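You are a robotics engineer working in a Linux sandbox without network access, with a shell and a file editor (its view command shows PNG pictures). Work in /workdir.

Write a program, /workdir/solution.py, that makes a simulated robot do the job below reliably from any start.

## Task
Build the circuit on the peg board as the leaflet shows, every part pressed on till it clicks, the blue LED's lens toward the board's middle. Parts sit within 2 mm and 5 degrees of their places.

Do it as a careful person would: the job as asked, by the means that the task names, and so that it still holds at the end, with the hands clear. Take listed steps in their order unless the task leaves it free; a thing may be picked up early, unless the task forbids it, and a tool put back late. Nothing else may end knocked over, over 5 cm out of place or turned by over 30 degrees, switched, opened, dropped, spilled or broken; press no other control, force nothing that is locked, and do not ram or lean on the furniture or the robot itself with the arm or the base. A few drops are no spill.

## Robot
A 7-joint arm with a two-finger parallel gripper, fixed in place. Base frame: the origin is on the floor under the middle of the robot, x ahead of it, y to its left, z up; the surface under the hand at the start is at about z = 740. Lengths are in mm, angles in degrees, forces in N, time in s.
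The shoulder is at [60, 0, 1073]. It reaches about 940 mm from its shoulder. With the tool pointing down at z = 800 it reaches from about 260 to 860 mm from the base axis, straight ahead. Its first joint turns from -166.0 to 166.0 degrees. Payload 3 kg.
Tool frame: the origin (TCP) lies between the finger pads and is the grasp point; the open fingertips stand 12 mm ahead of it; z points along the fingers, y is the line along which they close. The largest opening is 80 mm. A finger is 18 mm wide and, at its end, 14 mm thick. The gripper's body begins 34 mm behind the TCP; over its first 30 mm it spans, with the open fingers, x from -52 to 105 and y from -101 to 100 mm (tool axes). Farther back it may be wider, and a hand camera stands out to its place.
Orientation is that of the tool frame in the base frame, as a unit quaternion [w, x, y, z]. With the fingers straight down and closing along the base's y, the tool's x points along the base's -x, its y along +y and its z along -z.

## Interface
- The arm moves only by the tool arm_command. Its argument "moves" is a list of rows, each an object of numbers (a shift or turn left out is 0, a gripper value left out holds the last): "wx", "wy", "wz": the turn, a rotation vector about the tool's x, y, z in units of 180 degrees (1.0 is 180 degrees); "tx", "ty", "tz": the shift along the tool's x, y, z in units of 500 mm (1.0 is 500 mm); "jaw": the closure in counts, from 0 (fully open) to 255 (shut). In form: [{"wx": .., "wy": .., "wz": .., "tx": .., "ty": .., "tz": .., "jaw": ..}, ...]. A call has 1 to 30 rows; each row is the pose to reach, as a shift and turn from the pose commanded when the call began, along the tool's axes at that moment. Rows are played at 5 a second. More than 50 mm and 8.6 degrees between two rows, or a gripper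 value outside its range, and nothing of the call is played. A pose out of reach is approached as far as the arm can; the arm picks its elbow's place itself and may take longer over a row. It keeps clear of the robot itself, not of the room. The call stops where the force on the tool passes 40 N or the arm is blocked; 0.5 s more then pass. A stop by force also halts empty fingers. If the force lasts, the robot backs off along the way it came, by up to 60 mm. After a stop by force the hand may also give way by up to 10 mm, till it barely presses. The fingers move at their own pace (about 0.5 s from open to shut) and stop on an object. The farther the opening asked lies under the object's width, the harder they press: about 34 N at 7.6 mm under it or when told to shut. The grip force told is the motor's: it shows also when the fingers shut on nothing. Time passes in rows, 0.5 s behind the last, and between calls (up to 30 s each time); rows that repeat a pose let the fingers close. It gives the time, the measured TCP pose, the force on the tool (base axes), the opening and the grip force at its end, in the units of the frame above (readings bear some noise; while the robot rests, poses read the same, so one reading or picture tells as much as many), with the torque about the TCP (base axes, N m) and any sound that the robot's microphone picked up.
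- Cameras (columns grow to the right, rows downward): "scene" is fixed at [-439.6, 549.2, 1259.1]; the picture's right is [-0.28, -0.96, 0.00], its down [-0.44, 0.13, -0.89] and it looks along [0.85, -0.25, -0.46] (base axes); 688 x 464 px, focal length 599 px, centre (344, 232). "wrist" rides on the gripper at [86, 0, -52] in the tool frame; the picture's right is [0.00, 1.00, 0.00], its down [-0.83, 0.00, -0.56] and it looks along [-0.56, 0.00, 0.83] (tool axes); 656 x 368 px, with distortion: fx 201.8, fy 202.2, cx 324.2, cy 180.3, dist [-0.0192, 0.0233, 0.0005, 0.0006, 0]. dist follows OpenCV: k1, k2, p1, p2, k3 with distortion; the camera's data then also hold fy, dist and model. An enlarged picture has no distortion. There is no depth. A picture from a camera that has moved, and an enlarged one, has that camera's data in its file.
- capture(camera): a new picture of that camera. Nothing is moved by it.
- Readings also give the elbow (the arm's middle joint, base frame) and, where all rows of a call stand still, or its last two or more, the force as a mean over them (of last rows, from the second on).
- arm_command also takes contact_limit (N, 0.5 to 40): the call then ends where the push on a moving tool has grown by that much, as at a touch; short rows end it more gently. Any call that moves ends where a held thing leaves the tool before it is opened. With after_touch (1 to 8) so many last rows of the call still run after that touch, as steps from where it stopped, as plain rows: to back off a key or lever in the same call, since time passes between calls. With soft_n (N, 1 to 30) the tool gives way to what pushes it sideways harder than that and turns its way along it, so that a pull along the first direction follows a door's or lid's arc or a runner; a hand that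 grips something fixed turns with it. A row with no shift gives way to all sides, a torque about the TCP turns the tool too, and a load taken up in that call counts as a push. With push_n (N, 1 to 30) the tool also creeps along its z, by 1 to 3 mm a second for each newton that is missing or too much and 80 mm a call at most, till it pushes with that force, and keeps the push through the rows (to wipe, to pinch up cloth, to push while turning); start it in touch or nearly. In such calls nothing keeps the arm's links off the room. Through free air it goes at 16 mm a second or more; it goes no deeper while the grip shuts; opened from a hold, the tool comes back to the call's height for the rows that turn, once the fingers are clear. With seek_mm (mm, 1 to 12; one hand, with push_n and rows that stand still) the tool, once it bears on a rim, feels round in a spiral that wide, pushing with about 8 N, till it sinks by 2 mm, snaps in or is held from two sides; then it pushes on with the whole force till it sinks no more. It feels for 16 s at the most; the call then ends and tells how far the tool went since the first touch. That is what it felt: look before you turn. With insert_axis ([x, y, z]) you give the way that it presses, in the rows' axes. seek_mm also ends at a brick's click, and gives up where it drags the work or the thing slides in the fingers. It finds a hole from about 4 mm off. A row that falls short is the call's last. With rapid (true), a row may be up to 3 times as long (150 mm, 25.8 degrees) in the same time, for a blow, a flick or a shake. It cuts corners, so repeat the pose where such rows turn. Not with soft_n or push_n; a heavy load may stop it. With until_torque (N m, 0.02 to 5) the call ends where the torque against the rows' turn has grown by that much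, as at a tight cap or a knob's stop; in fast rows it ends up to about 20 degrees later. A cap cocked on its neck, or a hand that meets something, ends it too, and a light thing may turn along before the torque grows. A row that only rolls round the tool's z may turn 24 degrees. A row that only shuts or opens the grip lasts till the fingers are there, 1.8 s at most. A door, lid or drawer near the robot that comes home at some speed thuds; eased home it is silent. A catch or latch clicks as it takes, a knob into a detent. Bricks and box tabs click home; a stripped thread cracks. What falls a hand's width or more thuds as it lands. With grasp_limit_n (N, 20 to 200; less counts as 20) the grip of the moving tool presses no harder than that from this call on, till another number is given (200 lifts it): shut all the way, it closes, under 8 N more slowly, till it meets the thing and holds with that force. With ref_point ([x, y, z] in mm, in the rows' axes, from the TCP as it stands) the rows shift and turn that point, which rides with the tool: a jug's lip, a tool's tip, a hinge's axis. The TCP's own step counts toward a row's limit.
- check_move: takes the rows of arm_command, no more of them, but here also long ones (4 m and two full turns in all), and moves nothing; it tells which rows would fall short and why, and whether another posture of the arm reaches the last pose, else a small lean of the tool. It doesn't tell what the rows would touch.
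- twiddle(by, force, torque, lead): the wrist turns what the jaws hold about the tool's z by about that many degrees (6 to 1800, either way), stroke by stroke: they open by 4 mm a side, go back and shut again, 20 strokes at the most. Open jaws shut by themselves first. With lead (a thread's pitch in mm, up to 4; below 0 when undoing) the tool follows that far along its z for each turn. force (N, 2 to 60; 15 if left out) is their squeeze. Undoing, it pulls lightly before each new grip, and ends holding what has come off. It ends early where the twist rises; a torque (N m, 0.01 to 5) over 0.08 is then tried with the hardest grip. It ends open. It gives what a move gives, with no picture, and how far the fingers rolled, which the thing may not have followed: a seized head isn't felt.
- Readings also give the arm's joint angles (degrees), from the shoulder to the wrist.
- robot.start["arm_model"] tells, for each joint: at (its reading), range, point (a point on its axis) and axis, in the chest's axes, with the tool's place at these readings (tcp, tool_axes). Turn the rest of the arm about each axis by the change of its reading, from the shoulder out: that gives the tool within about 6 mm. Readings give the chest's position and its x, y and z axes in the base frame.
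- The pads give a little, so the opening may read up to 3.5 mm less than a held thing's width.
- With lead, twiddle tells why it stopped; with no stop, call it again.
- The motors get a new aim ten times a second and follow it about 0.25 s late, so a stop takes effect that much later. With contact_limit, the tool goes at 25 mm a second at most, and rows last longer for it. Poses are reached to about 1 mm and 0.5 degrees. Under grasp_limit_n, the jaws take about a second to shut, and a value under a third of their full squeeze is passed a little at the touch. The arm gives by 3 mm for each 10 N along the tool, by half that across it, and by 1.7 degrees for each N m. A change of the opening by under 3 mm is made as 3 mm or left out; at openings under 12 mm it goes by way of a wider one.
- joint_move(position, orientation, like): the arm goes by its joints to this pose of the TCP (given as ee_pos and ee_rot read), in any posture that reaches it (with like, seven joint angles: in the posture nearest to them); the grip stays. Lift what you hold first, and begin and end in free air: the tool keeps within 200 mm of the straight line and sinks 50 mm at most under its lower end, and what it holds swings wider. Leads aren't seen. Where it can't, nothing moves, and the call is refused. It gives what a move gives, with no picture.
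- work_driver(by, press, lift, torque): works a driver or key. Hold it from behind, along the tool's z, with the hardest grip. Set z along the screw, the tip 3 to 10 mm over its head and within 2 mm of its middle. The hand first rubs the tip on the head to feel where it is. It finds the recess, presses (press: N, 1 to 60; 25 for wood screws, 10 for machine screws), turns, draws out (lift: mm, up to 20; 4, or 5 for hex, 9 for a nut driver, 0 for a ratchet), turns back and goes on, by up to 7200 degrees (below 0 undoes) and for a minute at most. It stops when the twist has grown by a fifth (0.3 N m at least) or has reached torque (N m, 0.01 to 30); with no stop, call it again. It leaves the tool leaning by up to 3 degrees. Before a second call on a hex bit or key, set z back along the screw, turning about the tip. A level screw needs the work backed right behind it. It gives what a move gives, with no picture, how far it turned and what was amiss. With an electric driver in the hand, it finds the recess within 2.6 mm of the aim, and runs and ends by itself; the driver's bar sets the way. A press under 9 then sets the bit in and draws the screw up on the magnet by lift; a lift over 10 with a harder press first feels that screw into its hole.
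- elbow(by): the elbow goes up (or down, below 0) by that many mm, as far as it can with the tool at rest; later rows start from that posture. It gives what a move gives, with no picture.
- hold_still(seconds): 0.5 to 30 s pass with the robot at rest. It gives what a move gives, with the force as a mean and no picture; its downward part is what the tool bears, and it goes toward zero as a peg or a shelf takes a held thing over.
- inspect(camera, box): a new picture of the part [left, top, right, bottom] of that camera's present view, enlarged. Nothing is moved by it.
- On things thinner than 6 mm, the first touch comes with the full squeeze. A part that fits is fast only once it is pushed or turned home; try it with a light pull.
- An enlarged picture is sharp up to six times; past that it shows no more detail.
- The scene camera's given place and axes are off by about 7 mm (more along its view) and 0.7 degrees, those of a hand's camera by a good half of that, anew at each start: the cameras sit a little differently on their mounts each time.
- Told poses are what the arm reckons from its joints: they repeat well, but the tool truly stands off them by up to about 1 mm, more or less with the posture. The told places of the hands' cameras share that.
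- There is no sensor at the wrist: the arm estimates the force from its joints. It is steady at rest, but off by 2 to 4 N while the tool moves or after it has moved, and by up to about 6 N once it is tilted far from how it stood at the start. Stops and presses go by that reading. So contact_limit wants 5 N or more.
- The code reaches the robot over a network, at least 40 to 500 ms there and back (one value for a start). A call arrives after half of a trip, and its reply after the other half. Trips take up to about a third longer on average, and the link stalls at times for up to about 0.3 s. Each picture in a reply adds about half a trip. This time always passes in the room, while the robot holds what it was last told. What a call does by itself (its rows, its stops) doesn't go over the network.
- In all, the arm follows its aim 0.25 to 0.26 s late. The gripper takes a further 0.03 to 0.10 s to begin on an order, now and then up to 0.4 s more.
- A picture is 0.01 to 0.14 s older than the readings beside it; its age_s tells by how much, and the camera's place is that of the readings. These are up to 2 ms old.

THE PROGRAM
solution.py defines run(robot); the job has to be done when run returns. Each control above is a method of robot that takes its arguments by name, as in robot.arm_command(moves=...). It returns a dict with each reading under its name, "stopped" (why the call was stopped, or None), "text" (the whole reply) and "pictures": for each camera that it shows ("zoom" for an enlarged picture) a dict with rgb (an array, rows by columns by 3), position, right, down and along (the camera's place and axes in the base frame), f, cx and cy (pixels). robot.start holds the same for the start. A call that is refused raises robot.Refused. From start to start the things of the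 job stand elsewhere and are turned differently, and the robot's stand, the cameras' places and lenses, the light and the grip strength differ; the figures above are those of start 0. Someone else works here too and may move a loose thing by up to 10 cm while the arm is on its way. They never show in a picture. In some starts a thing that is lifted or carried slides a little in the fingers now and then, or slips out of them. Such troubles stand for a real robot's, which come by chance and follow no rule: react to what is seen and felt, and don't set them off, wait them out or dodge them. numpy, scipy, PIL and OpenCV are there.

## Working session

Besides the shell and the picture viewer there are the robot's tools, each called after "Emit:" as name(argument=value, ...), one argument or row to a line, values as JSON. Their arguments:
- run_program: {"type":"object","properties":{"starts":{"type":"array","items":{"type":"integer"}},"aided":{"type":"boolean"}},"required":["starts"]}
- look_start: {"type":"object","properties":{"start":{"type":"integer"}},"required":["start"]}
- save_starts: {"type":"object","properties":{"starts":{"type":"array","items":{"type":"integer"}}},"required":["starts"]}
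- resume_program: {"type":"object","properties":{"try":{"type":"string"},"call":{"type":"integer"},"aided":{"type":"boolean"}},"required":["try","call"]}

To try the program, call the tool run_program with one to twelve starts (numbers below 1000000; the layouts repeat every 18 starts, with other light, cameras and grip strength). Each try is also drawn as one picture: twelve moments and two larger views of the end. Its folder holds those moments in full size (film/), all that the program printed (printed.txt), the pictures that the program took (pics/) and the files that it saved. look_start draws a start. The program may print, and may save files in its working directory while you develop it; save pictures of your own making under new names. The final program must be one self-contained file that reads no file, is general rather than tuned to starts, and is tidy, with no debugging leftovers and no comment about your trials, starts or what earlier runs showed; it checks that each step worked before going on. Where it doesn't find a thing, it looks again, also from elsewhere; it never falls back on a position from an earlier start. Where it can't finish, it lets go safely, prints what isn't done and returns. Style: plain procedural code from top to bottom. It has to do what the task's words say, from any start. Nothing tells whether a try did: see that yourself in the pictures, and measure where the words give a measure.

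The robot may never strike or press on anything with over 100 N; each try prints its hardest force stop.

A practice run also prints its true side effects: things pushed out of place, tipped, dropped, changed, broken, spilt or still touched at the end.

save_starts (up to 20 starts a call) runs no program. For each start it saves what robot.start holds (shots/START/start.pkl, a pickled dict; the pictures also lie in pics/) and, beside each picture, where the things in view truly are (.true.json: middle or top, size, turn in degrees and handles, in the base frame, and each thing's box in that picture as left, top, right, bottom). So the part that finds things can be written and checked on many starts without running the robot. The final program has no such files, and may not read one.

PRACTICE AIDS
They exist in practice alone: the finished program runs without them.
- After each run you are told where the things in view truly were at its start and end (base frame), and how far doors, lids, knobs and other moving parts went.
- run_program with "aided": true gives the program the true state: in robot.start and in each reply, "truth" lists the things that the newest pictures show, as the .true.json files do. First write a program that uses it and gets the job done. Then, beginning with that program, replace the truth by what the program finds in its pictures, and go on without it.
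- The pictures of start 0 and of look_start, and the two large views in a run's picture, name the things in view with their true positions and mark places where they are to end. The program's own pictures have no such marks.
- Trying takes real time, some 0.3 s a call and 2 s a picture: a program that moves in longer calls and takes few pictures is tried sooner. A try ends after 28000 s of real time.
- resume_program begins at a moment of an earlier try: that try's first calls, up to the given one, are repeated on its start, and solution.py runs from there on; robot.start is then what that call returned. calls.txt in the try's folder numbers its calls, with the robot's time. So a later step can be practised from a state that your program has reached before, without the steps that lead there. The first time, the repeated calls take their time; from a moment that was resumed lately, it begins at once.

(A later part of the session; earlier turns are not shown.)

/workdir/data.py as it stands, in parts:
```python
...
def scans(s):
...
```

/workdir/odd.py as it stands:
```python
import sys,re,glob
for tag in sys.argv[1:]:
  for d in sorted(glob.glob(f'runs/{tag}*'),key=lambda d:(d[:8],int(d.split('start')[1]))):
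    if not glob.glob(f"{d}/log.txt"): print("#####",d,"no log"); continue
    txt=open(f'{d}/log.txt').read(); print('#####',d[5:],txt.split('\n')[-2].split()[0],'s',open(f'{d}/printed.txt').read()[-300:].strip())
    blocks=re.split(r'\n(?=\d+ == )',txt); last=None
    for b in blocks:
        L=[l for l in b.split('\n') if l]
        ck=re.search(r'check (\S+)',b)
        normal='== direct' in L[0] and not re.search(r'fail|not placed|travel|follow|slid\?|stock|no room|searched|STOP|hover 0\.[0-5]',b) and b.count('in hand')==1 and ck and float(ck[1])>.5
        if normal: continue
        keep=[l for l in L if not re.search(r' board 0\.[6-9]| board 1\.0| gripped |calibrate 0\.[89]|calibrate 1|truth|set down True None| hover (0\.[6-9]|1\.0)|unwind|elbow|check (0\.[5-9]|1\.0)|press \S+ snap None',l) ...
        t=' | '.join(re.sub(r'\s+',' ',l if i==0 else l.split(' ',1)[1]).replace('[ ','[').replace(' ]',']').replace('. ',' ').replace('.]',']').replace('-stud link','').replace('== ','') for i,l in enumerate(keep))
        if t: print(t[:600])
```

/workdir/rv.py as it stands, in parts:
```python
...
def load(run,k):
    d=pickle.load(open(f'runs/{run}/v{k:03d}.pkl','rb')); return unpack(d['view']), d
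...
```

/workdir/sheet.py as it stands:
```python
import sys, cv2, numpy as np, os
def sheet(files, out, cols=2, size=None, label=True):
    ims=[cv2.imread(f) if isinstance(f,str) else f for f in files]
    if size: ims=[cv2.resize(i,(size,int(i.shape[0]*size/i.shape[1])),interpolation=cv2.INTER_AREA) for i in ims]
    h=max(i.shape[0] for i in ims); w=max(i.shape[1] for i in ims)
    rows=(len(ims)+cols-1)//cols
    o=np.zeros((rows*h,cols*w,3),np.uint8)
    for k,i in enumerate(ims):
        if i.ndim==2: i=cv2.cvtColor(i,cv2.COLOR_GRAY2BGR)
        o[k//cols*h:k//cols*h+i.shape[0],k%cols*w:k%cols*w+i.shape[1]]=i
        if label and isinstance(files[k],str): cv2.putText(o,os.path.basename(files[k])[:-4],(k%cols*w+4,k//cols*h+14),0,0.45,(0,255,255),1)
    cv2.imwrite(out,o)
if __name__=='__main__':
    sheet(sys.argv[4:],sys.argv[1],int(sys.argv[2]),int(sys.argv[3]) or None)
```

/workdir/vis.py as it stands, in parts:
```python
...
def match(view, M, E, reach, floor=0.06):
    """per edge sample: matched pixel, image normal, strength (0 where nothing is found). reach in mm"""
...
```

```bash
cd /workdir && python odd.py 030
```

```text
##### 030_start36 3073 s The circuit is built.
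43 by joints [18 -16 22 123 5 82 -5] [38 -15 3 123 1 81 -1] None [-0.63 -0.07 0.11 -0.01 -0.31 -0.25] | by joints [53 -7 21 125 2 72 -2] [71 -6 5 125 1 72 -0] None [0.02 -0.09 0.33 -0.01 0.15 0.02] | by joints [40 -8 -30 125 -4 72 3] [12 -7 -3 125 -0 72 0] None [0.21 -0.2 -0.06 -0.15 -0.24 -0.02] | excess {'switch': -1, 'resistor': 1, 'capacitor': 2} | stock 20 of 20 clutter 0 grounds 3 lacking {'capacitor': 2} | by joints [17 7 26 130 -16 44 -85] [37 6 7 130 -12 44 -87] None [-0.08 0.03 0.03 -0.03 -0.16 -0.13]
245 direct battery T2-R2 [253 626 753] 0.0 67.8 |  in hand 0.95 [1.13 0.13 0.2] [-0.49 -0.1 -0.12] | press 2.3 None [-0.7 -1.2 6.4] 0.4 | STOP stopped in row 11: the force on the tool passed its limit at 40 N (the [366.87 256.63 779.64] [2.18 0.84 -12.58] [-0.5 -1.2 5.6] 13 snap | press 10.3 snap stopped in row 11: the force o [-0.5 -1.2 5.6] 2.2 | by joints [2 8 42 130 -19 45 -82] [36 6 7 130 -13 44 -87] None [0.06 0.07 0.09 -0.31 0.07 -0.13]
346 direct two P2-Q2 [87 495 753] 0.0 22.0 |  in hand 0.98 [1.94 -0.01 -2.25] [1.1 -0.18 -0.26] | press 10.3 None [2.5 -4.7 30.8] 0.8 |  in hand 1.0 [-0.41 0.06 0.25] [0.11 0.01 -0.13] | press 10.3 None [-0.2 -2.4 28.8] 0.2 |  in hand 0.98 [-0.28 0.02 0.15] [-0.18 0 -0.06] | press 10.3 None [1.2 -3 30.1] -0.7 | not placed 12.2 None [307 299 821] | landing [27.89 616.69 747.89] tilt 0 lean 0
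463 direct two P2-Q2 [28 618 747] 0.0 22.0 |  in hand 1.0 [3.12 -0.11 -2.34] [-0.85 -0.26 0.01] | travel None [303.13 302.34 822.51] for [306.4 300.75 821.77] from [307.63 300.14 772.11] [-3.58 0.64 -0.77 0.08 -0.11 -0.3] [27 7 22 158 -11 16 -85] |  in hand 0.98 [0.26 -0.08 -0.19] [-0.27 -0.01 0.02] | by joints [20 7 24 130 -16 44 -84] [38 6 6 130 -13 44 -86] None [0.3 0.23 -0.2 -0.1 0.24 -0.05]
655 direct three R5-T5 [119 513 753] 0.0 22.0 |  in hand 0.96 [-0.09 -0.31 -1.29] [-9.94 -0.08 -0.11] | press 10.3 None [-2.3 -0.8 29.4] 1.6 | no room there | not placed 12.2 None [414 324 821] | landing [285.94 569.02 755.9] tilt 0 lean 7
864 transfer six [217 530 754] tilt 8 [0 1 0] [0 0 -2.1] 22.0 cost 1.6 lean 0 | landing [203.86 516.73 753.62] tilt 0 lean 1
912 direct six V4-V9 [204 518 756] 0.0 22.0 |  slid? 0.57 1.0 |  in hand 1.0 [-0.54 0.15 2.02] [-0.13 1.33 -0.14]
989 transfer three [286 569 753] tilt 7 [0 1 0] [0 0 -2.1] 22.0 cost 1.5 lean 0 | landing [285.94 569.02 753.62] tilt 0 lean 0
1041 transfer three [287 569 754] tilt 8 [0 1 0] [0 0 -2.1] 22.0 cost 1.6 lean 0 | landing [285.94 569.02 753.62] tilt 0 lean 0
1095 transfer three [286 570 753] tilt 10 [0 1 0] [0 0 -2.1] 22.0 cost 1.9 lean 0 | landing [285.94 569.02 753.62] tilt 0 lean 0
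1153 transfer three [287 569 753] tilt 8 [0 1 0] [0 0 -2.1] 22.0 cost 1.6 lean 0 | landing [285.94 569.02 753.62] tilt 0 lean 0
1563 transfer fuse [619 -62 750] tilt 1 [0 1 0] [-24 0 -2.1] 26.7 cost 8.6 lean 10 | landing [693.62 -75.71 747.62] tilt 0 lean 10
1699 transfer lamp [651 243 759] tilt 104 [1 0 0] [0 0 12] 20.8 cost 12.4 lean 27 | landing [578.58 100 754.78] tilt 18 lean 59 | route 0 50 0 0 | set down True stopped in row 6: the force on the tool changed by 11.0 [3.18 0.35 -1.95] [50 37 -25 127 -81 44 -23]
1808 transfer resistor [605 198 752] tilt 6 [0 1 0] [-6 0 -2.1] 31.2 cost 3.9 lean 0 | landing [578.33 100.35 753.62] tilt 0 lean 3
1913 transfer motor [777 168 757] tilt 109 [1 0 0] [0 0 17] 28.8 cost 29.5 lean 0 | landing [573.2 98.7 763.49] tilt 109 lean 0 | hunt 184 capacitor [570.23 97.36 752.17] share 0.44 [(-87, 53), (17, 92), (3, 80), (-49, 149), (-48, 44), (19, 79), (25, 79), (-47, 134)] [1]
1962 transfer two [147 410 754] tilt 16 [0 1 0] [0 0 -2.1] 22.0 cost 2.7 lean 0 | lift failed None 3.5 | by joints [71 6 -27 130 -7 43 -90] [40 6 4 130 -12 44 -86] None [-0.21 0.64 -0.2 0.01 -0.06 0.11] | search 187 ref 181 | searched board [] strays 0 | by joints [49 -5 25 122 2 72 -2] [70 -4 4 122 0 72 -0] None [0.24 0.14 -0.29 -0.14 0.1 0.02] | by joints [38 -7 -27 124 -3 72 3] [12 -6 -1 124 -0 72 0] None [-0.17 0.34 -0.16 0.07 0.03 0.02] | stock 5 of 5 clutter 0 grounds 3 lacking {'motor': 1}
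2071 transfer two [120 443 754] tilt 9 [0 1 0] [0 0 -2.1] 22.0 cost 1.7 lean 0 | landing [146.77 508.42 753.62] tilt 0 lean 0
2110 transfer two [150 413 753] tilt 85 [1 0 0] [0 0 -2.1] 51.2 cost 7.7 lean 10 | landing [251.28 514.19 755.64] tilt 24 lean 52 | route 180 50 1 1
2255 transfer two [148 509 754] tilt 9 [0 1 0] [0 0 -2.1] 22.0 cost 1.7 lean 0 | landing [146.77 508.42 753.62] tilt 0 lean 1
2301 transfer two [147 509 754] tilt 10 [0 1 0] [0 0 -2.1] 22.0 cost 1.9 lean 0 | landing [146.77 508.42 753.62] tilt 0 lean 1
2346 transfer two [147 509 754] tilt 10 [0 1 0] [0 0 -2.1] 22.0 cost 1.9 lean 0 | landing [146.77 508.42 753.62] tilt 0 lean 0 | STOP stopped in row 1: the force on the tool passed its limit at 40 N (the [147.46 508.55 759.21] [0.34 -0.29 0.07] [0.4 -0.5 3.1] 3 snap
2386 transfer two [146 511 754] tilt 13 [0 1 0] [0 0 -2.1] 22.0 cost 2.3 lean 0 | landing [146.77 508.42 753.62] tilt 0 lean 0
2505 transfer overturned module [573 -6 748] tilt 175 [0 1 0] [6 0 -2.1] 26.7 cost 29.5 lean 20 | landing [648.48 30.24 785.43] tilt 92 lean 63 | route 0 0 1 0 | set down True stopped in row 6: the force on the tool changed by 21.2 [2.92 -1.18 -2.57] [38 44 -21 110 -61 58 -29] | hunt 240 motor [668.9 -15.01 749.34] share 0.09 [(-78, 8), (-86, 139), (-89, 129), (-78, 136)] [2] | by joints [23 6 21 130 -15 44 -85] [31 6 13 130 -13 44 -86] None [0.3 -0.33 0.35 0.07 -0.2 0.16] | search 242 ref 237 | searched board [] strays 0 | by joints [48 -7 26 125 3 72 -3] [72 -7 3 125 0 72 -0] None [-0.18 0.0
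2695 transfer motor [571 95 753] tilt 79 [1 0 0] [0 0 17] 28.8 cost 6.5 lean 21 | by joints [14 6 30 130 -16 44 -83] [32 6 12 131 -14 44 -85] None [-0.34 0.36 -0.02 0.09 0.16 0.05] | search 269 ref 237 | searched board [] strays 0 | by joints [48 -9 27 127 4 72 -3] [69 -8 6 127 1 72 -0] None [-0.28 0.22 -0.37 0.1 -0.04 0.22] | by joints [41 -7 -29 124 -3 72 3] [15 -6 -4 124 -0 72 0] None [0.28 -0.02 -0.1 0 0.02 -0.01] | stock 3 of 3 clutter 0 grounds 3 lacking {}
2761 transfer motor [568 96 758] tilt 93 [1 0 0] [0 0 17] 28.8 cost 9.6 lean 44 | landing [578.47 100.86 754.23] tilt 9 lean 40 | route 0 50 0 0
2951 transfer capacitor [668 -16 751] tilt 13 [0 1 0] [-6 0 -2.1] 31.2 cost 4.8 lean 11 | landing [621.12 52.76 753.62] tilt 0 lean 7
##### 030_start37 1727 s The circuit is built.
45 by joints [20 -5 20 122 1 72 -1] [30 -4 11 122 1 72 -0] None [0.13 0.14 -0.35 0.05 -0.05 0.08] | by joints [-3 -4 -20 122 -2 72 1] [-15 -4 -8 122 -1 72 0] None [-0.24 -0.08 0.06 0.07 -0.05 -0.12] | stock 20 of 20 clutter 0 grounds 3 lacking {}
312 direct two U2-V2 [666 358 754] 0.0 22.0 |  in hand 0.8 [-3.29 0.61 2.88] [18.61 0.61 0.37] | not placed 12.3 None [470 145 823] | landing [370.76 227.61 748.51] tilt 5 lean 10
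403 direct six P4-P9 [557 394 754] 0.0 22.0 | hover 0.0 [0 0 -0] [1] | hover 0.0 [0 0 -0] [2] | not placed None None [557 394 789] | search 71 ref 68 | searched board [] strays 0 | by joints [1 -6 -26 124 -3 72 2] [-24 -6 -2 124 -0 72 0] None [0.24 0.41 -0.25 0.2 0.08 0.05] | stock 17 of 17 clutter 0 grounds 3 lacking {}
744 direct fuse V2-V4 [398 -291 752] 0.0 31.2 | STOP stopped in row 3: the held thing left the tool; the commanded pose is [411.22 -184.82 821.68] [302.35 45.44 -0.72] [-0.3 1 -0.5] 12 snap | travel stopped in row 3: the held thing left the tool; the commande [411.22 -184.82 821.68] for [455.8 117.66 822.23] from [396.46 -290 822.23] [302.35 45.44 -0.72 2.13 -2.66 40.45] [-11 8 -14 157 20 14 -94] | not placed 0.0 stopped in row 3: the held thing left the tool; the commande [411 -185 822] | search 124 ref 121 | searched board [] strays 0 | stock 11 of 11 clutter 0 grounds 3 lacking {}
1093 transfer lamp [598 -170 758] tilt 106 [1 0 0] [0 0 12] 20.8 cost 14.6 lean 44 | landing [517.53 -186.81 755.39] tilt 23 lean 38 | route 0 50 0 0
1205 transfer motor [676 -284 757] tilt 103 [1 0 0] [0 0 17] 24.3 cost 13.0 lean 45 | STOP stopped in row 6: the held thing left the tool; the commanded pose is [682.43 -259.94 821.97] [-0.18 -0.29 0.12] [1.4 0 1.9] 6 snap | lift failed stopped in row 6: the held thing left the tool; the commanded pose is now the measured one 0.0 | search 180 ref 177 | searched board [] strays 0 | stock 5 of 5 clutter 0 grounds 3 lacking {}
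1328 transfer two [585 282 751] tilt 12 [0 1 0] [6 0 -2.1] 22.0 cost 2.0 lean 0 | landing [561.26 354.35 754.08] tilt 0 lean 12
1362 direct two Q2-R2 [561 354 754] 0.0 22.0 |  in hand 0.98 [0.45 0.37 -1.96] [3.04 -0.16 0.05] | no room as held | not placed 12.2 None [582 145 822] | landing [561.25 354.35 754.71] tilt 0 lean 0
1471 transfer two [390 459 753] tilt 12 [1 0 0] [0 0 -2.1] 51.2 cost 3.6 lean 0 | landing [435.95 431.71 754.32] tilt 3 lean 9
1621 transfer capacitor [611 -104 748] tilt 13 [1 0 0] [0 0 4] 14.2 cost 7.8 lean 0 | landing [582.73 -192.98 754.08] tilt 0 lean 13
##### 030_start38 1587 s The circuit is built.
172 stock 20 of 20 clutter 0 grounds 3 lacking {}
521 transfer three [103 646 754] tilt 11 [0 1 0] [0 0 -2.1] 22.0 cost 2.0 lean 0 | landing [121.58 636.19 754.27] tilt 0 lean 0
1012 transfer lamp [607 392 756] tilt 115 [1 0 0] [0 0 12] 20.8 cost 31.7 lean 0 | landing [613.25 274.83 760.72] tilt 116 lean 0
1056 transfer two [336 663 752] tilt 11 [0 1 0] [6 0 -2.1] 22.0 cost 1.8 lean 0 | landing [251.8 680.79 754.35] tilt 0 lean 11
1096 direct two T2-U2 [251 681 754] 0.0 22.0 |  in hand 1.0 [2.02 -0.35 -2.56] [-1.53 -0.28 0.22] | no room as held | not placed 11.9 None [398 515 822] | landing [233.2 654.74 755.05] tilt 0 lean 0 | set down True stopped in row 6: the force on the tool changed by 11.9 [-0.51 0.03 -0.64] [59 50 18 94 -23 40 -41]
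1144 direct two T2-U2 [231 657 755] 0.0 22.0 |  in hand 1.0 [0.74 -0.53 -2.06] [-4.12 -0.19 0.04] | no room as held | not placed 12.0 None [399 514 822] | landing [233.27 654.81 754.66] tilt 1 lean 0 | search 159 ref 139 | searched board [] strays 0 | by joints [54 10 30 106 -4 76 3] [80 8 2 106 -0 76 0] None [0.2 0.48 0.28 0.02 0.17 0.07] | by joints [49 -0 -29 117 0 73 -0] [49 -0 -29 117 0 73 -0] None [-0.04 0.23 0.08 -0.07 0.13 -0.07] | stock 4 of 4 clutter 0 grounds 3 lacking {}
1288 transfer lamp [612 272 758] tilt 104 [1 0 0] [0 0 12] 20.8 cost 12.1 lean 34 | descent failed stopped in row 13: the force o [-0.78 -0.6 -7.81 -0.48 -0.26 -135.72] [0.33 -0.99 -5.11 -0.17 -0.38 -66.52] [65 64 -43 81 17 72 -4] | search 180 ref 177 | searched board [] strays 0 | by joints [47 6 -24 111 2 75 -2] [26 5 -3 111 0 74 -0] None [0.26 -0.73 0.3 -0.07 0.19 0.19] | stock 3 of 3 clutter 0 grounds 3 lacking {}
1379 transfer lamp [613 272 758] tilt 105 [1 0 0] [0 0 12] 20.8 cost 13.4 lean 50 | landing [629.39 273.72 755.43] tilt 18 lean 37 | route 0 50 0 0 | set down True stopped in row 6: the force on the tool changed by 10.8 [-2.07 0.05 -3.69] [13 40 13 113 86 18 -128]
##### 030_start39 1586 s The circuit is built.
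54 by joints [6 -2 -33 119 -2 73 1] [-13 -2 -14 119 -1 73 1] None [-0.26 0.31 -0.26 0.27 -0.15 0.12] | stock 20 of 20 clutter 0 grounds 3 lacking {'capacitor': 1}
275 direct two P2-Q2 [430 301 754] 0.0 17.5 |  in hand 0.95 [3.36 -0.08 -2.99] [-4.92 -0.34 0.29] | no room there | not placed 12.3 None [636 105 825] | landing [641.33 279.22 758.11] tilt 0 lean 2
662 direct two Q2-R2 [433 254 754] 0.0 22.0 |  in hand 0.95 [1.92 0.2 -2.32] [-0.33 -0.25 0.11] | no room as held | not placed 12.0 None [602 104 823] | landing [591.31 307.98 756.23] tilt 0 lean 0
1117 transfer lamp [672 -181 760] tilt 105 [1 0 0] [0 0 12] 20.8 cost 29.1 lean 0 | landing [578.85 -226.67 758.74] tilt 104 lean 0
1161 transfer resistor [503 -389 753] tilt 6 [0 1 0] [0 0 -2.1] 31.2 cost 2.3 lean 0 | landing [520.94 -322.07 755.31] tilt 0 lean 6
1252 transfer two [400 331 753] tilt 9 [0 1 0] [0 0 -2.1] 22.0 cost 4.9 lean 0 | landing [445.55 330.37 755.31] tilt 0 lean 0
1345 transfer lamp [579 -227 760] tilt 98 [1 0 0] [0 0 12] 20.8 cost 10.6 lean 27 | landing [521.16 -321.91 756.13] tilt 12 lean 60 | route 0 50 0 0
1494 transfer overturned module [604 -329 755] tilt 2 [0 1 0] [0 0 -2.1] 31.2 cost 0.8 lean 2 | landing [599.71 -300.8 755.31] tilt 0 lean 0
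```

View /workdir/runs/030_start36/film.png

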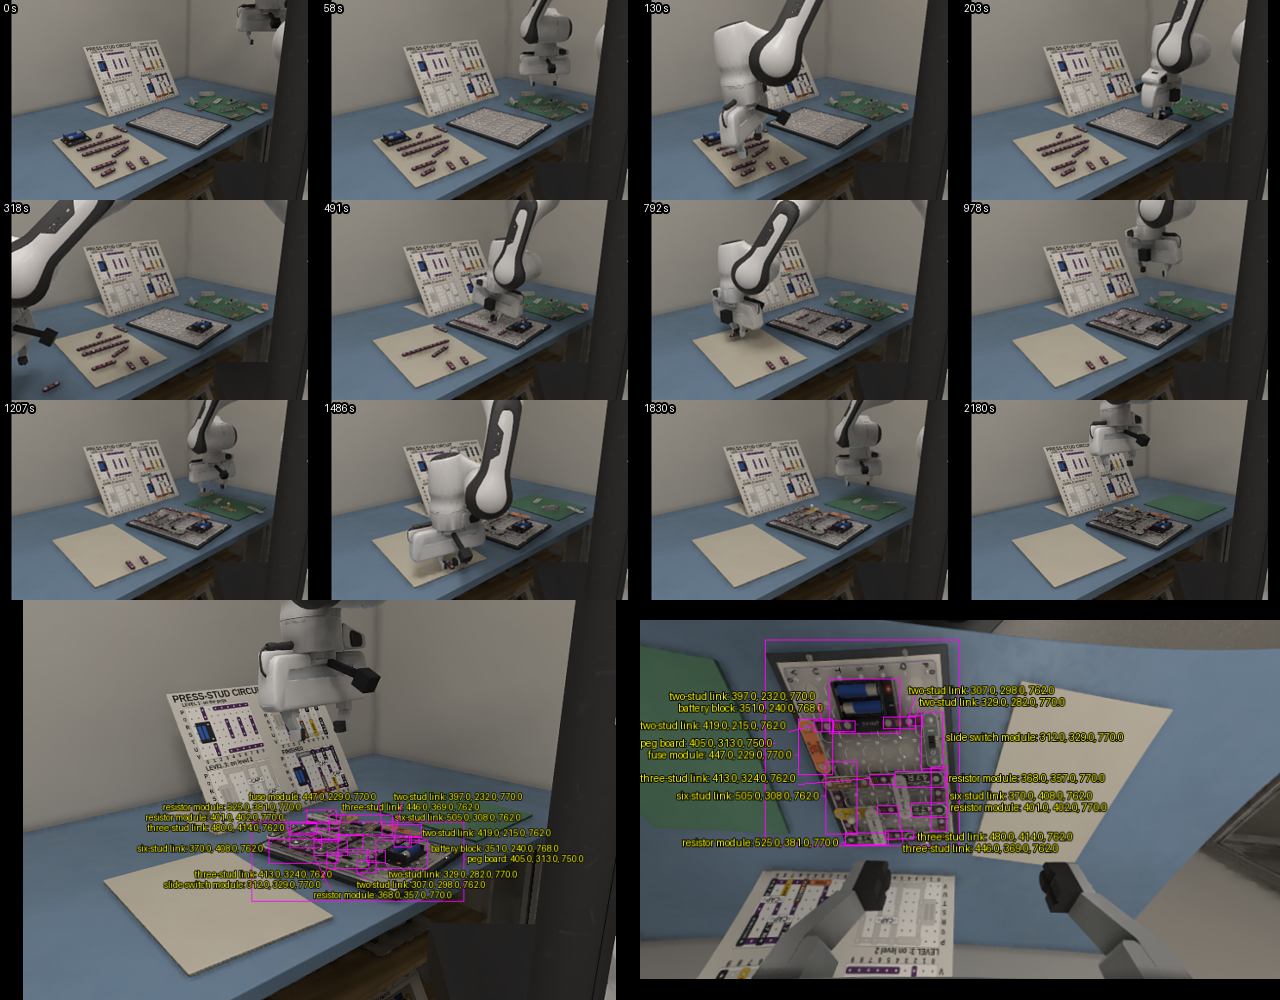

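```bash
cd /workdir && for s in 36 37 38 39; do echo == $s; grep -E "== direct|in hand|truth|press |no room|hover|gripped" runs/030_start$s/log.txt | awk '/== direct two/{p=1} /== direct/ && !/two/{p=0} p' | grep -v "^$" | cut -c1-130; done | head -150
```

```text
== 36
346 == direct two-stud link P2-Q2 [ 87. 495. 753.] 0.0 22.0
351 hover 0.82 [ 1.16  0.52 -0.11]
358 gripped 12.2 35.1 [ 0.12 -0.    6.75]
373   in hand 0.98 [ 1.94 -0.01 -2.25] [ 1.1  -0.18 -0.26]
387 press 10.3  None [ 2.5 -4.7 30.8] 0.8
400   in hand 1.0 [-0.41  0.06  0.25] [ 0.11  0.01 -0.13]
408 press 10.3  None [-0.2 -2.4 28.8] 0.2
421   in hand 0.98 [-0.28  0.02  0.15] [-0.18  0.   -0.06]
436 press 10.3  None [ 1.2 -3.  30.1] -0.7
463 == direct two-stud link P2-Q2 [ 28. 618. 747.] 0.0 22.0
468 hover 1.0 [ 0.56  0.19 -0.67]
473 gripped 12.2 35.2 [-0.21 -0.    6.51]
488   in hand 1.0 [ 3.12 -0.11 -2.34] [-0.85 -0.26  0.01]
508   in hand 0.98 [ 0.26 -0.08 -0.19] [-0.27 -0.01  0.02]
523 press 10.3 snap None [ 6.  -9.3 31.9] 0.8
526   truth [-2.47 -0.02  1.11]
538 == direct two-stud link U2-V2 [305. 575. 754.] 0.0 22.0
543 hover 0.92 [-0.41 -0.46  0.08]
552 gripped 12.0 35.0 [-0.01  0.    7.2 ]
567   in hand 0.98 [ 0.23 -0.01 -0.83] [-0.5   0.08 -0.19]
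580 press 10.3 snap None [-1.1 -2.5 26.7] -0.2
583   truth [-0.22 -0.12  0.04]
2182 == direct two-stud link Q2-R2 [246. 514. 754.] 0.0 22.0
2188 hover 0.85 [ 0.36  0.52 -0.36]
2203 gripped 12.2 35.1 [0.38 0.   6.77]
2224   in hand 0.95 [ 0.96  0.02 -1.6 ] [-0.06 -0.05 -0.13]
2237 press 10.3 snap None [-0.3 -4.4 32.3] 0.9
2241   truth [-0.46  0.09  1.01]
2262 hover 0.98 [-0.64 -0.02  0.14]
2276 gripped 12.2 34.8 [0.26 0.   5.67]
2307 hover 0.99 [-0.62  0.25  0.18]
2322 gripped 12.2 35.0 [-0.28  0.    5.8 ]
2352 hover 0.98 [-0.53  0.23  0.12]
2365 gripped 12.0 35.1 [1.   0.   5.66]
2392 hover 0.99 [-0.63  0.07 -0.03]
2405 gripped 12.5 35.4 [-1.13  0.    5.73]
2428 == direct two-stud link T2-U2 [147. 509. 754.] 0.0 22.0
2434 hover 0.93 [-0.23  0.36 -0.35]
2443 gripped 12.0 34.9 [0.26 0.   7.01]
2461   in hand 1.0 [ 1.15  0.05 -1.28] [ 0.67 -0.08 -0.4 ]
2482 press 10.3 snap None [-9.9 -1.7 34.7] 0.9
2485   truth [-1.08  0.26  1.28]
2514 hover 0.98 [1.56 0.29 0.16]
2535 gripped 21.2 34.9 [ 1.41 -0.   13.78]
2709 hover 0.67 [-0.31  1.08  0.09] [5]
2709 hover 0.84 [-0.28  1.11  0.15]
2766 hover 0.74 [-0.34 -0.07 -0.01]
2773 gripped 19.2 35.1 [12.69 -0.   20.14]
== 37
265 == direct two-stud link P2-Q2 [415. 392. 754.] 0.0 22.0
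269 hover 1.0 [ 0.49  0.18 -0.03]
280 gripped 12.2 31.1 [0.26 0.   6.99]
292   in hand 0.96 [ 1.23  0.13 -0.94] [-0.38 -0.07 -0.06]
301 press 10.3 snap None [-4.8  1.1 20.2] 0.7
303   truth [-0.83 -0.19  0.11]
312 == direct two-stud link U2-V2 [666. 358. 754.] 0.0 22.0
316 hover 0.82 [-0.63 -1.39 -1.7 ]
327 gripped 12.3 30.7 [0.35 0.   6.32]
338   in hand 0.8 [-3.29  0.61  2.88] [18.61  0.61  0.37]
356 == direct two-stud link U2-V2 [368. 227. 748.] 0.0 22.0
360 hover 1.0 [ 0.12 -0.36 -0.09]
371 gripped 12.2 31.0 [0.28 0.   6.87]
381   in hand 0.98 [ 0.71  0.13 -0.58] [-0.05 -0.05 -0.17]
392 press 10.3 snap None [-4.2  1.2 27.2] 1.0
394   truth [-0.55  0.33 -0.05]
1362 == direct two-stud link Q2-R2 [561. 354. 754.] 0.0 22.0
1368 hover 1.0 [-0.28  0.25 -0.03]
1379 gripped 12.2 30.7 [0.31 0.   6.55]
1393   in hand 0.98 [ 0.45  0.37 -1.96] [ 3.04 -0.16  0.05]
1393 no room as held
1416 == direct two-stud link Q2-R2 [562. 354. 754.] 0.0 22.0
1421 hover 1.0 [-0.12  0.12  0.18]
1429 gripped 12.2 30.8 [-0.16  0.    6.45]
1442   in hand 0.96 [ 0.66  0.2  -1.3 ] [ 0.71 -0.1  -0.05]
1458 press 10.3 snap None [-6.2 -0.6 22.1] -0.2
1461   truth [-0.86  0.36  0.52]
1476 hover 0.8 [ 0.17 -1.23 -0.14]
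1486 gripped 41.2 31.3 [-0.56 -0.    6.55]
1507 == direct two-stud link T2-U2 [435. 431. 754.] 0.0 22.0
1512 hover 1.0 [-0.12  0.13  0.04]
1518 gripped 12.2 30.8 [-0.28  0.    7.3 ]
1532   in hand 0.96 [ 1.41  0.14 -0.9 ] [-0.39 -0.1   0.01]
1548 press 10.3 snap None [-6.2 -1.8 23. ] -0.4
1551   truth [-0.98 -0.11  0.57]
== 38
237 == direct two-stud link P2-Q2 [123. 514. 754.] 0.0 22.0
242 hover 0.94 [-0.11 -0.61 -0.11]
250 gripped 11.9 45.1 [0.21 0.   6.69]
263   in hand 1.0 [ 1.37 -0.35 -1.77] [-1.59 -0.1   0.02]
276 press 10.3 snap None [-0.9 -5.7 19.5] -1.0
278   truth [-1.03  0.32  0.08]
287 == direct two-stud link U2-V2 [ 75. 549. 754.] 0.0 22.0
291 hover 0.99 [-0.14 -0.25 -0.05]
300 gripped 11.9 45.1 [-0.26  0.    6.83]
312   in hand 1.0 [ 1.03 -0.26 -0.66] [-0.07  0.05 -0.02]
320 press 10.3 snap None [ 1.3 -7.4 19.2] -0.2
322   truth [-0.92  0.1   0.31]
598 == direct two-stud link Q2-R2 [297. 718. 754.] 0.0 22.0
601 hover 0.99 [-0.38  0.09 -0.34]
611 gripped 11.9 44.5 [-0.08  0.    6.93]
621   in hand 1.0 [ 1.08 -0.3  -1.44] [ 0.29 -0.1   0.1 ]
633 press 10.3 snap None [ 1.3 -9.8 22.9] 1.1
635   truth [-0.99 -0.11  1.21]
1096 == direct two-stud link T2-U2 [251. 681. 754.] 0.0 22.0
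1103 hover 1.0 [-0.54 -0.62  0.03]
1108 gripped 11.9 45.1 [0.14 0.   6.96]
1122   in hand 1.0 [ 2.02 -0.35 -2.56] [-1.53 -0.28  0.22]
1122 no room as held
1144 == direct two-stud link T2-U2 [231. 657. 755.] 0.0 22.0
1149 hover 1.0 [-0.93 -0.13 -0.09]
1160 gripped 12.0 45.1 [-0.43 -0.    6.87]
1174   in hand 1.0 [ 0.74 -0.53 -2.06] [-4.12 -0.19  0.04]
1174 no room as held
1230 == direct two-stud link T2-U2 [232. 656. 754.] 0.0 22.0
1238 hover 1.0 [0.52 0.3  0.15]
1243 gripped 11.9 45.1 [0.1  0.   7.05]
1254   in hand 1.0 [ 1.67 -0.32 -1.73] [-1.27 -0.15  0.08]
1270 press 10.3 snap None [-5.9  1.  22.2] 1.5
1273   truth [-1.5   0.09  1.06]
1295 hover 0.72 [-0.39 -0.48 -1.36]
1388 hover 0.79 [-0.19  0.03 -0.09]
1396 gripped 10.8 45.2 [ 7.16  0.   15.2 ]
== 39
275 == direct two-stud link P2-Q2 [430. 301. 754.] 0.0 17.5
279 hover 1.0 [0.42 0.07 0.53]
288 gripped 12.3 32.6 [ 0.29 -0.    6.11]
302   in hand 0.95 [ 3.36 -0.08 -2.99] [-4.92 -0.34  0.29]
307 no room there
327 == direct two-stud link P2-Q2 [642. 279. 755.] 0.0 22.0
331 hover 1.0 [-0.03 -0.38 -0.05]
341 gripped 12.0 33.0 [-0.8   0.    6.89]
351   in hand 0.98 [ 0.16  0.24 -1.77] [ 0.21 -0.09  0.15]
363 press 10.3 snap None [-5.4 -4.7 22.4] -0.2
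365   truth [-0.27  0.19 -0.25]
374 == direct two-stud link U2-V2 [399. 390. 755.] 0.0 22.0
379 hover 0.98 [-0.61 -0.1   0.02]
386 gripped 12.0 33.3 [-0.04  0.    6.37]
397   in hand 0.98 [ 0.86  0.26 -1.34] [ 1.83 -0.11  0.15]
405 press 10.3 snap None [-7.1 -1.3 26.2] -0.4
408   truth [-0.68  0.03 -0.18]
662 == direct two-stud link Q2-R2 [433. 254. 754.] 0.0 22.0
667 hover 1.0 [ 0.43  0.52 -0.79]
674 gripped 12.0 33.0 [-0.07  0.    6.58]
691   in hand 0.95 [ 1.92  0.2  -2.32] [-0.33 -0.25  0.11]
691 no room as held
712 == direct two-stud link Q2-R2 [594. 307. 755.] 0.0 22.0
717 hover 1.0 [0.08 0.3  0.04]
723 gripped 12.0 33.2 [-0.2   0.    6.53]
736   in hand 0.95 [ 0.76  0.29 -1.59] [ 1.59 -0.13  0.02]
```

```bash
cd /workdir && cat rv.py rs.py t30.py reg.py
```

```text
from lib import *
import pickle, glob, sys
KINDS={k.name:k for k in (TWO,THREE,SIX,RESISTOR,SWITCH,FUSE,LED,CAPACITOR,LAMP,MOTOR,BATTERY,OVERTURNED)}
def load(run,k):
    d=pickle.load(open(f'runs/{run}/v{k:03d}.pkl','rb')); return unpack(d['view']), d
def job_at(run,k):
    v,d=load(run,k); s=int(run.split('start')[1])%18
    start=pickle.load(open(f'shots/{s}/start.pkl','rb'))
    job=new_job(SimpleNamespace(start=start)); st=dict(d['state'])
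    st['loose']=[SimpleNamespace(kind=KINDS[n],pose=T) for n,T in st['loose']]
    st['done']=[p for p in places_of_circuit() if p.name in st['done']]
    for p in st['done']:
        if 'seats' in st: p.pose=st['seats'][d['state']['done'].index(p.name)]
    job.todo=[p for p in job.todo if p.name not in [q.name for q in st['done']]]
    vars(job).update(st); job.aim=v.tool; job.shift=np.zeros(3)
    return job,v
def listing(run,a=1,b=999):
    for f in sorted(glob.glob(f'runs/{run}/v*.pkl'))[a-1:b]:
        d=pickle.load(open(f,'rb')); print(f[-7:-4],'n',d['n'],'t',round(d['time']),'f',round(d['view']['f']),d['view']['tool'][:3,3].round(),len(d['state']['loose']),len(d['state']['done']))
if __name__=='__main__': listing(sys.argv[1],int(sys.argv[2]),int(sys.argv[3]))
"""replay of scans: python rs.py RUN k1 k2 ... (first view of each pair)"""
from rv import *
import lib
from sheet import sheet
def centre(v,z):
    h,w=v.clear.shape; d=v.pose[:3,:3]@np.r_[(np.array([w,h])/2-v.centre)/v.f,1]; return v.pose[:3,3]+d*(z-v.pose[2,3])/d[2]
def pair(run,k):
    job,a=job_at(run,k); b,_=load(run,k+1); V=[a,b]
    for v in V: mark_things(job,v)
    return job,V,(centre(a,job.table+10)+centre(b,job.table+10))/2
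def replay(run,k,half=(75,100)):
    job,V,t=pair(run,k); n=len(job.loose)
    lib.look_from_two_sides=lambda *a: V
    lib.scan(job,t,np.array(half,float))
    return job,V,job.loose[n:]
def show(V,parts):
    ims=[]
    for v in V:
        im=bgr(v)
        for p in parts:
            overlay(v,p.kind,p.pose,im); cv2.putText(im,p.kind.name[:6],tuple(int(x) for x in pixels(v,p.pose[:3,3])),0,.5,(0,255,255),1)
        ims.append(im)
    return ims
if __name__=='__main__':
    ims=[]
    for a in sys.argv[1:]:
        run,k=a.split(':'); job,V,new=replay(run,int(k)); print(a,[(p.kind.name,p.pose[:3,3].round().tolist(),round(tilt_of(p.pose))) for p in new]); ims+=show(V,new)
    sheet(ims,'view/a.jpg',2,656)
from rs import *
run,k=sys.argv[1].split(':')
job,V,t=pair(run,int(k))
frame=pose((*t[:2],job.table)); half=np.full(2,85.)
sl=unexplained(V,solids_of(job.loose),frame,half,.5)
blob=blobs_of(sl[:3].max(0)>0,37)[int(sys.argv[2]) if len(sys.argv)>2 else 0]
G=guesses(sl,cv2.dilate(np.uint8(blob),square(3))>0,frame,half,.5)
R=[]
for kind,T0 in G:
    T=fit(V,kind.contour,T0,(7,4,2),(0.1,0.1,0.3,0.2,0.5,0.1))[0]
    for name,re in (('a',(2,1,.6)),('b',(4,2,1,.6))):
        T2=fit(V,kind,T,re)[0]; a,s=agreement(V,kind,T2,.6)
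        R.append((2*a-s,a,s,name,kind,T2,round(tilt_of(T0)),round(tilt_of(T)),agreement(V,kind.print,T2,.6)))
R.sort(key=lambda r:-r[0])
for r in R[:8]: print(r[:4],r[4].name,r[5][:3,3].round(1),r[6:],round(tilt_of(r[5])),(apply(r[5],r[4].corners)[:,2].min()-job.table).round(1))
ims=[overlay(v,R[0][4],R[0][5]) for v in V]+[cv2.cvtColor(v.image[...,3].astype(np.uint8),cv2.COLOR_GRAY2BGR) for v in V]
sheet(ims,'view/a.jpg',2,656)
"""regression of recorded scans: python reg.py RUN..."""
from rv import *
import ast
KINDS['overturned module']=OVERTURNED
for run in sys.argv[1:]:
    same=0
    for l in open(f'runs/{run}/scans.txt'):
        k,n,frame,half,found=ast.literal_eval(l)
        if n<2 or half==[180.0,140.0]: continue
        job,a=job_at(run,k); V=[a,load(run,k+1)[0]]
        for v in V: mark_things(job,v)
        m=len(job.loose); identify(job,V,np.array(frame),np.array(half))
        new=[(p.kind.name,round(tilt_of(p.pose))) for p in job.loose[m:]]
        A,B=sorted(found),sorted(new)
        if len(A)==len(B) and all(x[0]==y[0] and abs(x[1]-y[1])<4 for x,y in zip(A,B)): same+=1
        else: print(run,k,'was',[x for x in A if x not in B],'now',[x for x in B if x not in A],flush=True)
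    print(run,'same',same,flush=True)
```

```bash
cd /workdir && cat > t50.py <<'E'
import re,glob,sys,numpy as np,collections
np.set_printoptions(precision=2,suppress=True,linewidth=200)
def vec(s): return np.array([float(x) for x in s.split()])
D=collections.defaultdict(list)
for f in sorted(glob.glob('runs/02[0-9]*/log.txt')+glob.glob('runs/03*/log.txt')):
    for b in re.split(r'\n(?=\d+ == )',open(f).read()):
        m=re.match(r'\d+ == direct (\S+)',b)
        if not m: continue
        h=re.findall(r'in hand (\S+) \[(.*?)\] \[(.*?)\]',b); t=re.findall(r'truth \[(.*?)\]',b); g=re.findall(r'gripped .*?\[(.*?)\]',b)
        if not h or not g: continue
        D[m[1]].append((f.split('/')[1],vec(g[0]),float(h[0][0]),vec(h[0][1]),vec(h[0][2]),vec(t[0]) if t and len(h)==1 else None,'slid' in b,len(h)))
for k,L in D.items():
    A=np.array([np.r_[l[1][2],l[3],l[4][:2],l[5]] for l in L if l[5] is not None and not l[6]])
    if len(A): print(k,len(L),len(A),'\n mean',A.mean(0),'\n sd  ',A.std(0),' sum x',(A[:,1]+A[:,6]).mean().round(2),(A[:,1]+A[:,6]).std().round(2),'sum z',(A[:,3]+A[:,8]).mean().round(2),(A[:,3]+A[:,8]).std().round(2))
print()
for k,L in D.items():
    for l in L:
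        if l[6] or np.abs(l[3]).max()>2.2 or l[3][2]>.7 or l[7]>1: print(k,l[0],l[1][2],l[2],l[3],l[4],l[5],l[6],l[7])
E
python t50.py
```

```text
two-stud 141 118 
 mean [ 6.81  0.73 -0.02 -1.17  0.02 -0.06 -0.61  0.09  0.28] 
 sd   [0.34 0.57 0.17 0.56 1.67 0.08 0.43 0.2  0.49]  sum x 0.12 0.39 sum z -0.89 0.58
six-stud 65 64 
 mean [ 6.76 -0.05 -0.02 -0.3   0.04 -0.02 -0.03  0.02 -0.5 ] 
 sd   [0.34 0.29 0.12 0.45 0.39 0.12 0.28 0.2  0.28]  sum x -0.08 0.4 sum z -0.8 0.45
three-stud 101 99 
 mean [ 6.77  0.11 -0.03 -0.57 -0.18 -0.02 -0.1   0.02 -0.2 ] 
 sd   [0.25 0.52 0.13 0.63 1.34 0.1  0.43 0.19 0.34]  sum x 0.02 0.42 sum z -0.77 0.68
switch 27 27 
 mean [ 6.94  0.29 -0.05 -0.71 -0.83  0.12 -0.27 -0.01 -0.09] 
 sd   [0.4  0.26 0.15 0.59 3.6  0.13 0.22 0.22 0.26]  sum x 0.02 0.33 sum z -0.8 0.76
fuse 26 25 
 mean [ 7.05  0.27 -0.04 -0.52 -0.12  0.06 -0.29  0.08 -0.01] 
 sd   [0.42 0.43 0.16 0.55 2.56 0.29 0.33 0.19 0.35]  sum x -0.02 0.44 sum z -0.53 0.7
resistor 72 71 
 mean [ 6.96  0.25 -0.01 -0.68  0.13  0.03 -0.2  -0.01 -0.01] 
 sd   [0.45 0.24 0.16 0.49 3.2  0.13 0.21 0.22 0.29]  sum x 0.05 0.3 sum z -0.69 0.65
LED 24 23 
 mean [ 6.96  0.32  0.03 -0.6   0.78  0.04 -0.12  0.01  0.  ] 
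 sd   [0.31 0.31 0.16 0.55 3.15 0.06 0.21 0.22 0.22]  sum x 0.19 0.35 sum z -0.59 0.62
lamp 19 19 
 mean [ 6.95  0.04  0.01 -0.47  0.04 -0.03 -0.17  0.02  0.02] 
 sd   [0.34 0.31 0.16 0.44 2.58 0.04 0.19 0.27 0.38]  sum x -0.13 0.34 sum z -0.45 0.69
motor 23 23 
 mean [ 6.8   0.25 -0.02 -0.4   0.11 -0.06 -0.16 -0.03  0.13] 
 sd   [0.39 0.2  0.12 0.38 1.44 0.01 0.25 0.18 0.22]  sum x 0.09 0.35 sum z -0.27 0.43
capacitor 36 34 
 mean [ 6.92 -0.15  0.   -0.49  0.23  0.    0.09 -0.    0.18] 
 sd   [0.28 0.37 0.   0.46 3.49 0.06 0.34 0.21 0.38]  sum x -0.05 0.33 sum z -0.31 0.72

battery 024_start27 13.26 0.97 [-0.21 -0.16  0.93] [-0.06 -0.08 -0.01] None False 1
battery 024_start31 13.85 0.92 [0.39 0.04 1.32] [-0.45 -0.08 -0.04] None False 1
battery 026_start30 13.84 0.82 [-2.11  0.48 -1.77] [-1.39 -5.4   0.18] None True 1
battery 026_start32 14.03 1.0 [ 2.22 -0.11 -1.33] [-0.41 -0.06 -0.14] None False 1
two-stud 020_start19 6.58 0.91 [-2.18  0.64  1.83] [17.55  2.47 -0.74] None True 1
two-stud 020_start26 6.69 0.92 [ 0.95  0.03 -0.64] [ 0.05 -0.04 -0.02] None False 2
two-stud 021_start25 7.25 1.0 [ 1.72 -0.45 -2.28] [-1.34 -0.32  0.15] [-1.55  0.3   0.82] False 1
two-stud 021_start25 6.03 0.98 [ 0.87 -0.75 -1.7 ] [-6.08 -0.13 -0.08] None False 3
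two-stud 021_start29 6.56 0.96 [ 2.09 -0.03 -2.53] [ 0.6  -0.33  0.07] [-1.07  0.19  0.9 ] False 1
two-stud 024_start27 6.25 1.0 [ 1.9  -0.21 -2.24] [-1.39 -0.11 -0.  ] [-0.62  0.32  0.37] False 1
two-stud 024_start35 6.93 1.0 [ 1.98  0.24 -2.54] [ 2.16 -0.32 -0.41] None False 1
two-stud 026_start34 6.81 1.0 [ 2.48 -0.06 -1.94] [ 0.39 -0.23 -0.23] None False 1
two-stud 027_start21 6.21 0.98 [ 2.74  0.15 -2.64] [ 1.77 -0.32  0.12] None False 1
two-stud 027_start28 6.58 0.96 [ 1.72  0.14 -2.27] [ 2.43 -0.24 -0.17] None False 1
two-stud 028_start31 6.77 1.0 [ 1.4   0.   -1.49] [ 0.45 -0.18  0.17] None False 2
two-stud 028_start31 6.87 1.0 [-6.78  0.08  4.87] [-3.71  5.11  0.15] None True 1
two-stud 030_start36 6.75 0.98 [ 1.94 -0.01 -2.25] [ 1.1  -0.18 -0.26] None False 3
two-stud 030_start36 6.51 1.0 [ 3.12 -0.11 -2.34] [-0.85 -0.26  0.01] None False 2
two-stud 030_start37 6.32 0.8 [-3.29  0.61  2.88] [18.61  0.61  0.37] None False 1
two-stud 030_start38 6.96 1.0 [ 2.02 -0.35 -2.56] [-1.53 -0.28  0.22] None False 1
two-stud 030_start39 6.11 0.95 [ 3.36 -0.08 -2.99] [-4.92 -0.34  0.29] None False 1
two-stud 030_start39 6.58 0.95 [ 1.92  0.2  -2.32] [-0.33 -0.25  0.11] None False 1
six-stud 030_start36 6.83 1.0 [-0.54  0.15  2.02] [-0.13  1.33 -0.14] [ 0.32 -0.14 -0.48] True 1
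three-stud 021_start21 7.17 1.0 [ 1.35  0.22 -2.4 ] [ 1.53 -0.33 -0.24] [-1.56  0.17  0.31] False 1
three-stud 021_start25 6.43 0.99 [-0.21 -0.64 -1.28] [-5.44 -0.08 -0.28] None False 2
three-stud 024_start35 6.88 0.96 [-0.27  0.02  1.71] [-0.47  0.23 -0.17] [-0.21  0.19 -0.79] False 1
three-stud 028_start31 6.94 0.96 [0.48 0.03 1.16] [0.4  0.18 0.09] [-0.87 -0.31  0.43] False 1
three-stud 028_start31 6.82 0.99 [0.62 0.02 1.19] [0.26 0.18 0.06] [-0.8   0.2   0.63] False 1
switch 030_start36 7.04 0.97 [ 0.63 -0.2  -2.76] [-10.65   0.42   0.09] [ 0.05  0.12 -0.4 ] False 1
fuse 027_start31 7.21 0.97 [ 0.15 -0.01  2.77] [ 0.08 -0.03  0.05] [-0.23  0.15  0.43] True 1
fuse 030_start37 6.77 0.97 [-0.08  0.15  0.8 ] [-1.11  0.45  0.47] [-0.19 -0.05 -0.18] False 1
resistor 024_start35 7.39 0.97 [-0.04  0.06 -0.12] [0.14 0.15 0.02] None False 3
LED 021_start25 6.82 0.92 [ 0.37 -0.09 -1.53] [6.1  0.23 0.01] None False 3
```

```bash
cd /workdir && python - <<'E'
import pickle
s=pickle.load(open('shots/0/start.pkl','rb')); print(s['arm_model']['range'])
E
cut -c1-12,200- runs/030_start39/scans.txt | head -0; python - <<'E'
import ast
for r in ('030_start39','030_start36'):
  for l in open(f'/workdir/runs/{r}/scans.txt'):
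    k,n,frame,half,found=ast.literal_eval(l); print(r,k,n,[round(frame[0][3]),round(frame[1][3])],found)
E
```

```text
[[-164.0, 164.0], [-99.0, 99.0], [-164.0, 164.0], [6.0, 174.0], [-164.0, 164.0], [-33.0, 179.0], [-209.0, 119.0]]
030_start39 20 2 [528, -225] [('LED', 1), ('capacitor', 1)]
030_start39 22 2 [643, -206] [('resistor', 0), ('lamp', 105)]
030_start39 24 2 [636, -333] [('motor', 0), ('overturned module', 2)]
030_start39 26 2 [531, -360] [('switch', 1), ('resistor', 6)]
030_start39 28 2 [419, -368] [('fuse', 3)]
030_start39 30 2 [421, -169] [('resistor', 12)]
030_start39 32 2 [461, 282] [('three-stud link', 2), ('two-stud link', 9), ('two-stud link', 3), ('two-stud link', 3)]
030_start39 34 2 [451, 389] [('three-stud link', 2), ('three-stud link', 1), ('two-stud link', 1)]
030_start39 36 2 [530, 335] [('six-stud link', 1)]
030_start39 38 2 [578, 370] [('six-stud link', 2)]
030_start39 40 2 [636, 399] [('battery', 0)]
030_start39 54 2 [641, 279] [('two-stud link', 1)]
030_start39 102 2 [591, 308] [('two-stud link', 1)]
030_start39 147 2 [578, -224] [('lamp', 98)]
030_start39 150 2 [521, -322] [('resistor', 0)]
030_start39 159 2 [446, 330] [('two-stud link', 1)]
030_start39 168 2 [520, -322] [('lamp', 0)]
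030_start39 183 2 [600, -301] [('capacitor', 0)]
030_start36 20 2 [545, 50] [('switch', 7), ('overturned module', 175), ('LED', 1)]
030_start36 22 2 [649, 10] [('switch', 1), ('resistor', 1), ('fuse', 1)]
030_start36 24 2 [673, 179] [('overturned module', 179), ('lamp', 104)]
030_start36 26 2 [608, 198] [('resistor', 6)]
030_start36 28 2 [791, 172] [('motor', 109)]
030_start36 30 2 [282, 555] [('six-stud link', 2), ('three-stud link', 4), ('two-stud link', 3)]
030_start36 32 2 [271, 643] [('battery', 2)]
030_start36 34 2 [190, 526] [('six-stud link', 8), ('three-stud link', 1), ('three-stud link', 0), ('two-stud link', 2)]
030_start36 36 2 [137, 424] [('two-stud link', 5), ('two-stud link', 16)]
030_start36 38 2 [168, 458] [('three-stud link', 0), ('two-stud link', 9)]
030_start36 40 2 [307, 575] [('two-stud link', 1)]
030_start36 42 2 [563, 54] [('resistor', 3), ('overturned module', 175)]
030_start36 44 2 [686, 97] [('switch', 1), ('overturned module', 179)]
030_start36 64 2 [28, 617] [('two-stud link', 2)]
030_start36 91 2 [286, 569] [('three-stud link', 7)]
030_start36 106 2 [204, 517] [('six-stud link', 2)]
030_start36 115 2 [286, 569] [('three-stud link', 8)]
030_start36 118 2 [286, 569] [('three-stud link', 10)]
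030_start36 121 2 [286, 569] [('three-stud link', 8)]
030_start36 124 2 [286, 569] [('three-stud link', 1)]
030_start36 157 2 [694, -76] [('fuse', 0)]
030_start36 166 2 [578, 101] [('lamp', 0)]
030_start36 175 2 [578, 100] [('resistor', 1)]
030_start36 184 2 [580, 100] []
030_start36 201 2 [572, 36] [('overturned module', 175)]
030_start36 203 2 [687, 132] [('capacitor', 2)]
030_start36 205 2 [154, 411] []
030_start36 207 2 [154, 411] [('two-stud link', 85)]
030_start36 210 2 [147, 508] [('two-stud link', 9)]
030_start36 213 2 [249, 514] [('two-stud link', 1)]
030_start36 222 2 [147, 508] [('two-stud link', 10)]
030_start36 225 2 [147, 508] [('two-stud link', 10)]
030_start36 228 2 [147, 508] [('two-stud link', 13)]
030_start36 231 2 [147, 508] [('two-stud link', 1)]
030_start36 240 2 [640, 67] []
030_start36 256 2 [641, 30] [('capacitor', 6)]
030_start36 258 2 [595, 102] []
030_start36 260 2 [687, 133] [('capacitor', 1)]
030_start36 262 2 [671, -15] [('capacitor', 13)]
030_start36 264 2 [583, 99] []
030_start36 266 2 [583, 99] []
030_start36 283 2 [583, 98] [('motor', 93)]
030_start36 286 2 [578, 100] [('motor', 0)]
030_start36 301 2 [621, 53] [('capacitor', 4)]
```

```bash
cd /workdir && python rs.py 030_start36:42 030_start36:44 030_start39:24 && python t30.py 030_start39:24 1 | head -8; python rs.py 030_start36:42 030_start36:44 030_start39:24 >/dev/null
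```

```text
030_start36:42 [('switch', [565.0, 103.0, 754.0], 2), ('overturned module', [572.0, -7.0, 748.0], 175)]
030_start36:44 [('overturned module', [681.0, 130.0, 749.0], 179), ('switch', [676.0, 68.0, 753.0], 1)]
030_start39:24 [('motor', [657.0, -328.0, 755.0], 0), ('capacitor', [604.0, -329.0, 755.0], 0)]
(174, 175, 176, 'a') capacitor [ 604.5 -328.7  755.1] (0, 1, (48, 48)) 0 6.2
(174, 175, 176, 'b') capacitor [ 604.5 -328.7  755.1] (0, 1, (48, 48)) 0 6.2
(128, 128, 128, 'b') lamp [ 604.5 -328.7  751.4] (100, 145, (0, 0)) 177 -14.0
(126, 127, 128, 'a') overturned module [ 604.5 -328.7  751.4] (165, 177, (0, 0)) 180 7.1
(126, 127, 128, 'b') overturned module [ 604.5 -328.7  751.4] (165, 177, (0, 0)) 180 7.1
(126, 127, 128, 'a') overturned module [ 604.4 -328.7  751.4] (165, 178, (0, 0)) 180 7.1
(126, 127, 128, 'b') overturned module [ 604.4 -328.7  751.4] (165, 178, (0, 0)) 180 7.1
(113, 123, 133, 'b') motor [ 604.6 -328.6  751.6] (100, 144, (0, 0)) 174 -15.3
```

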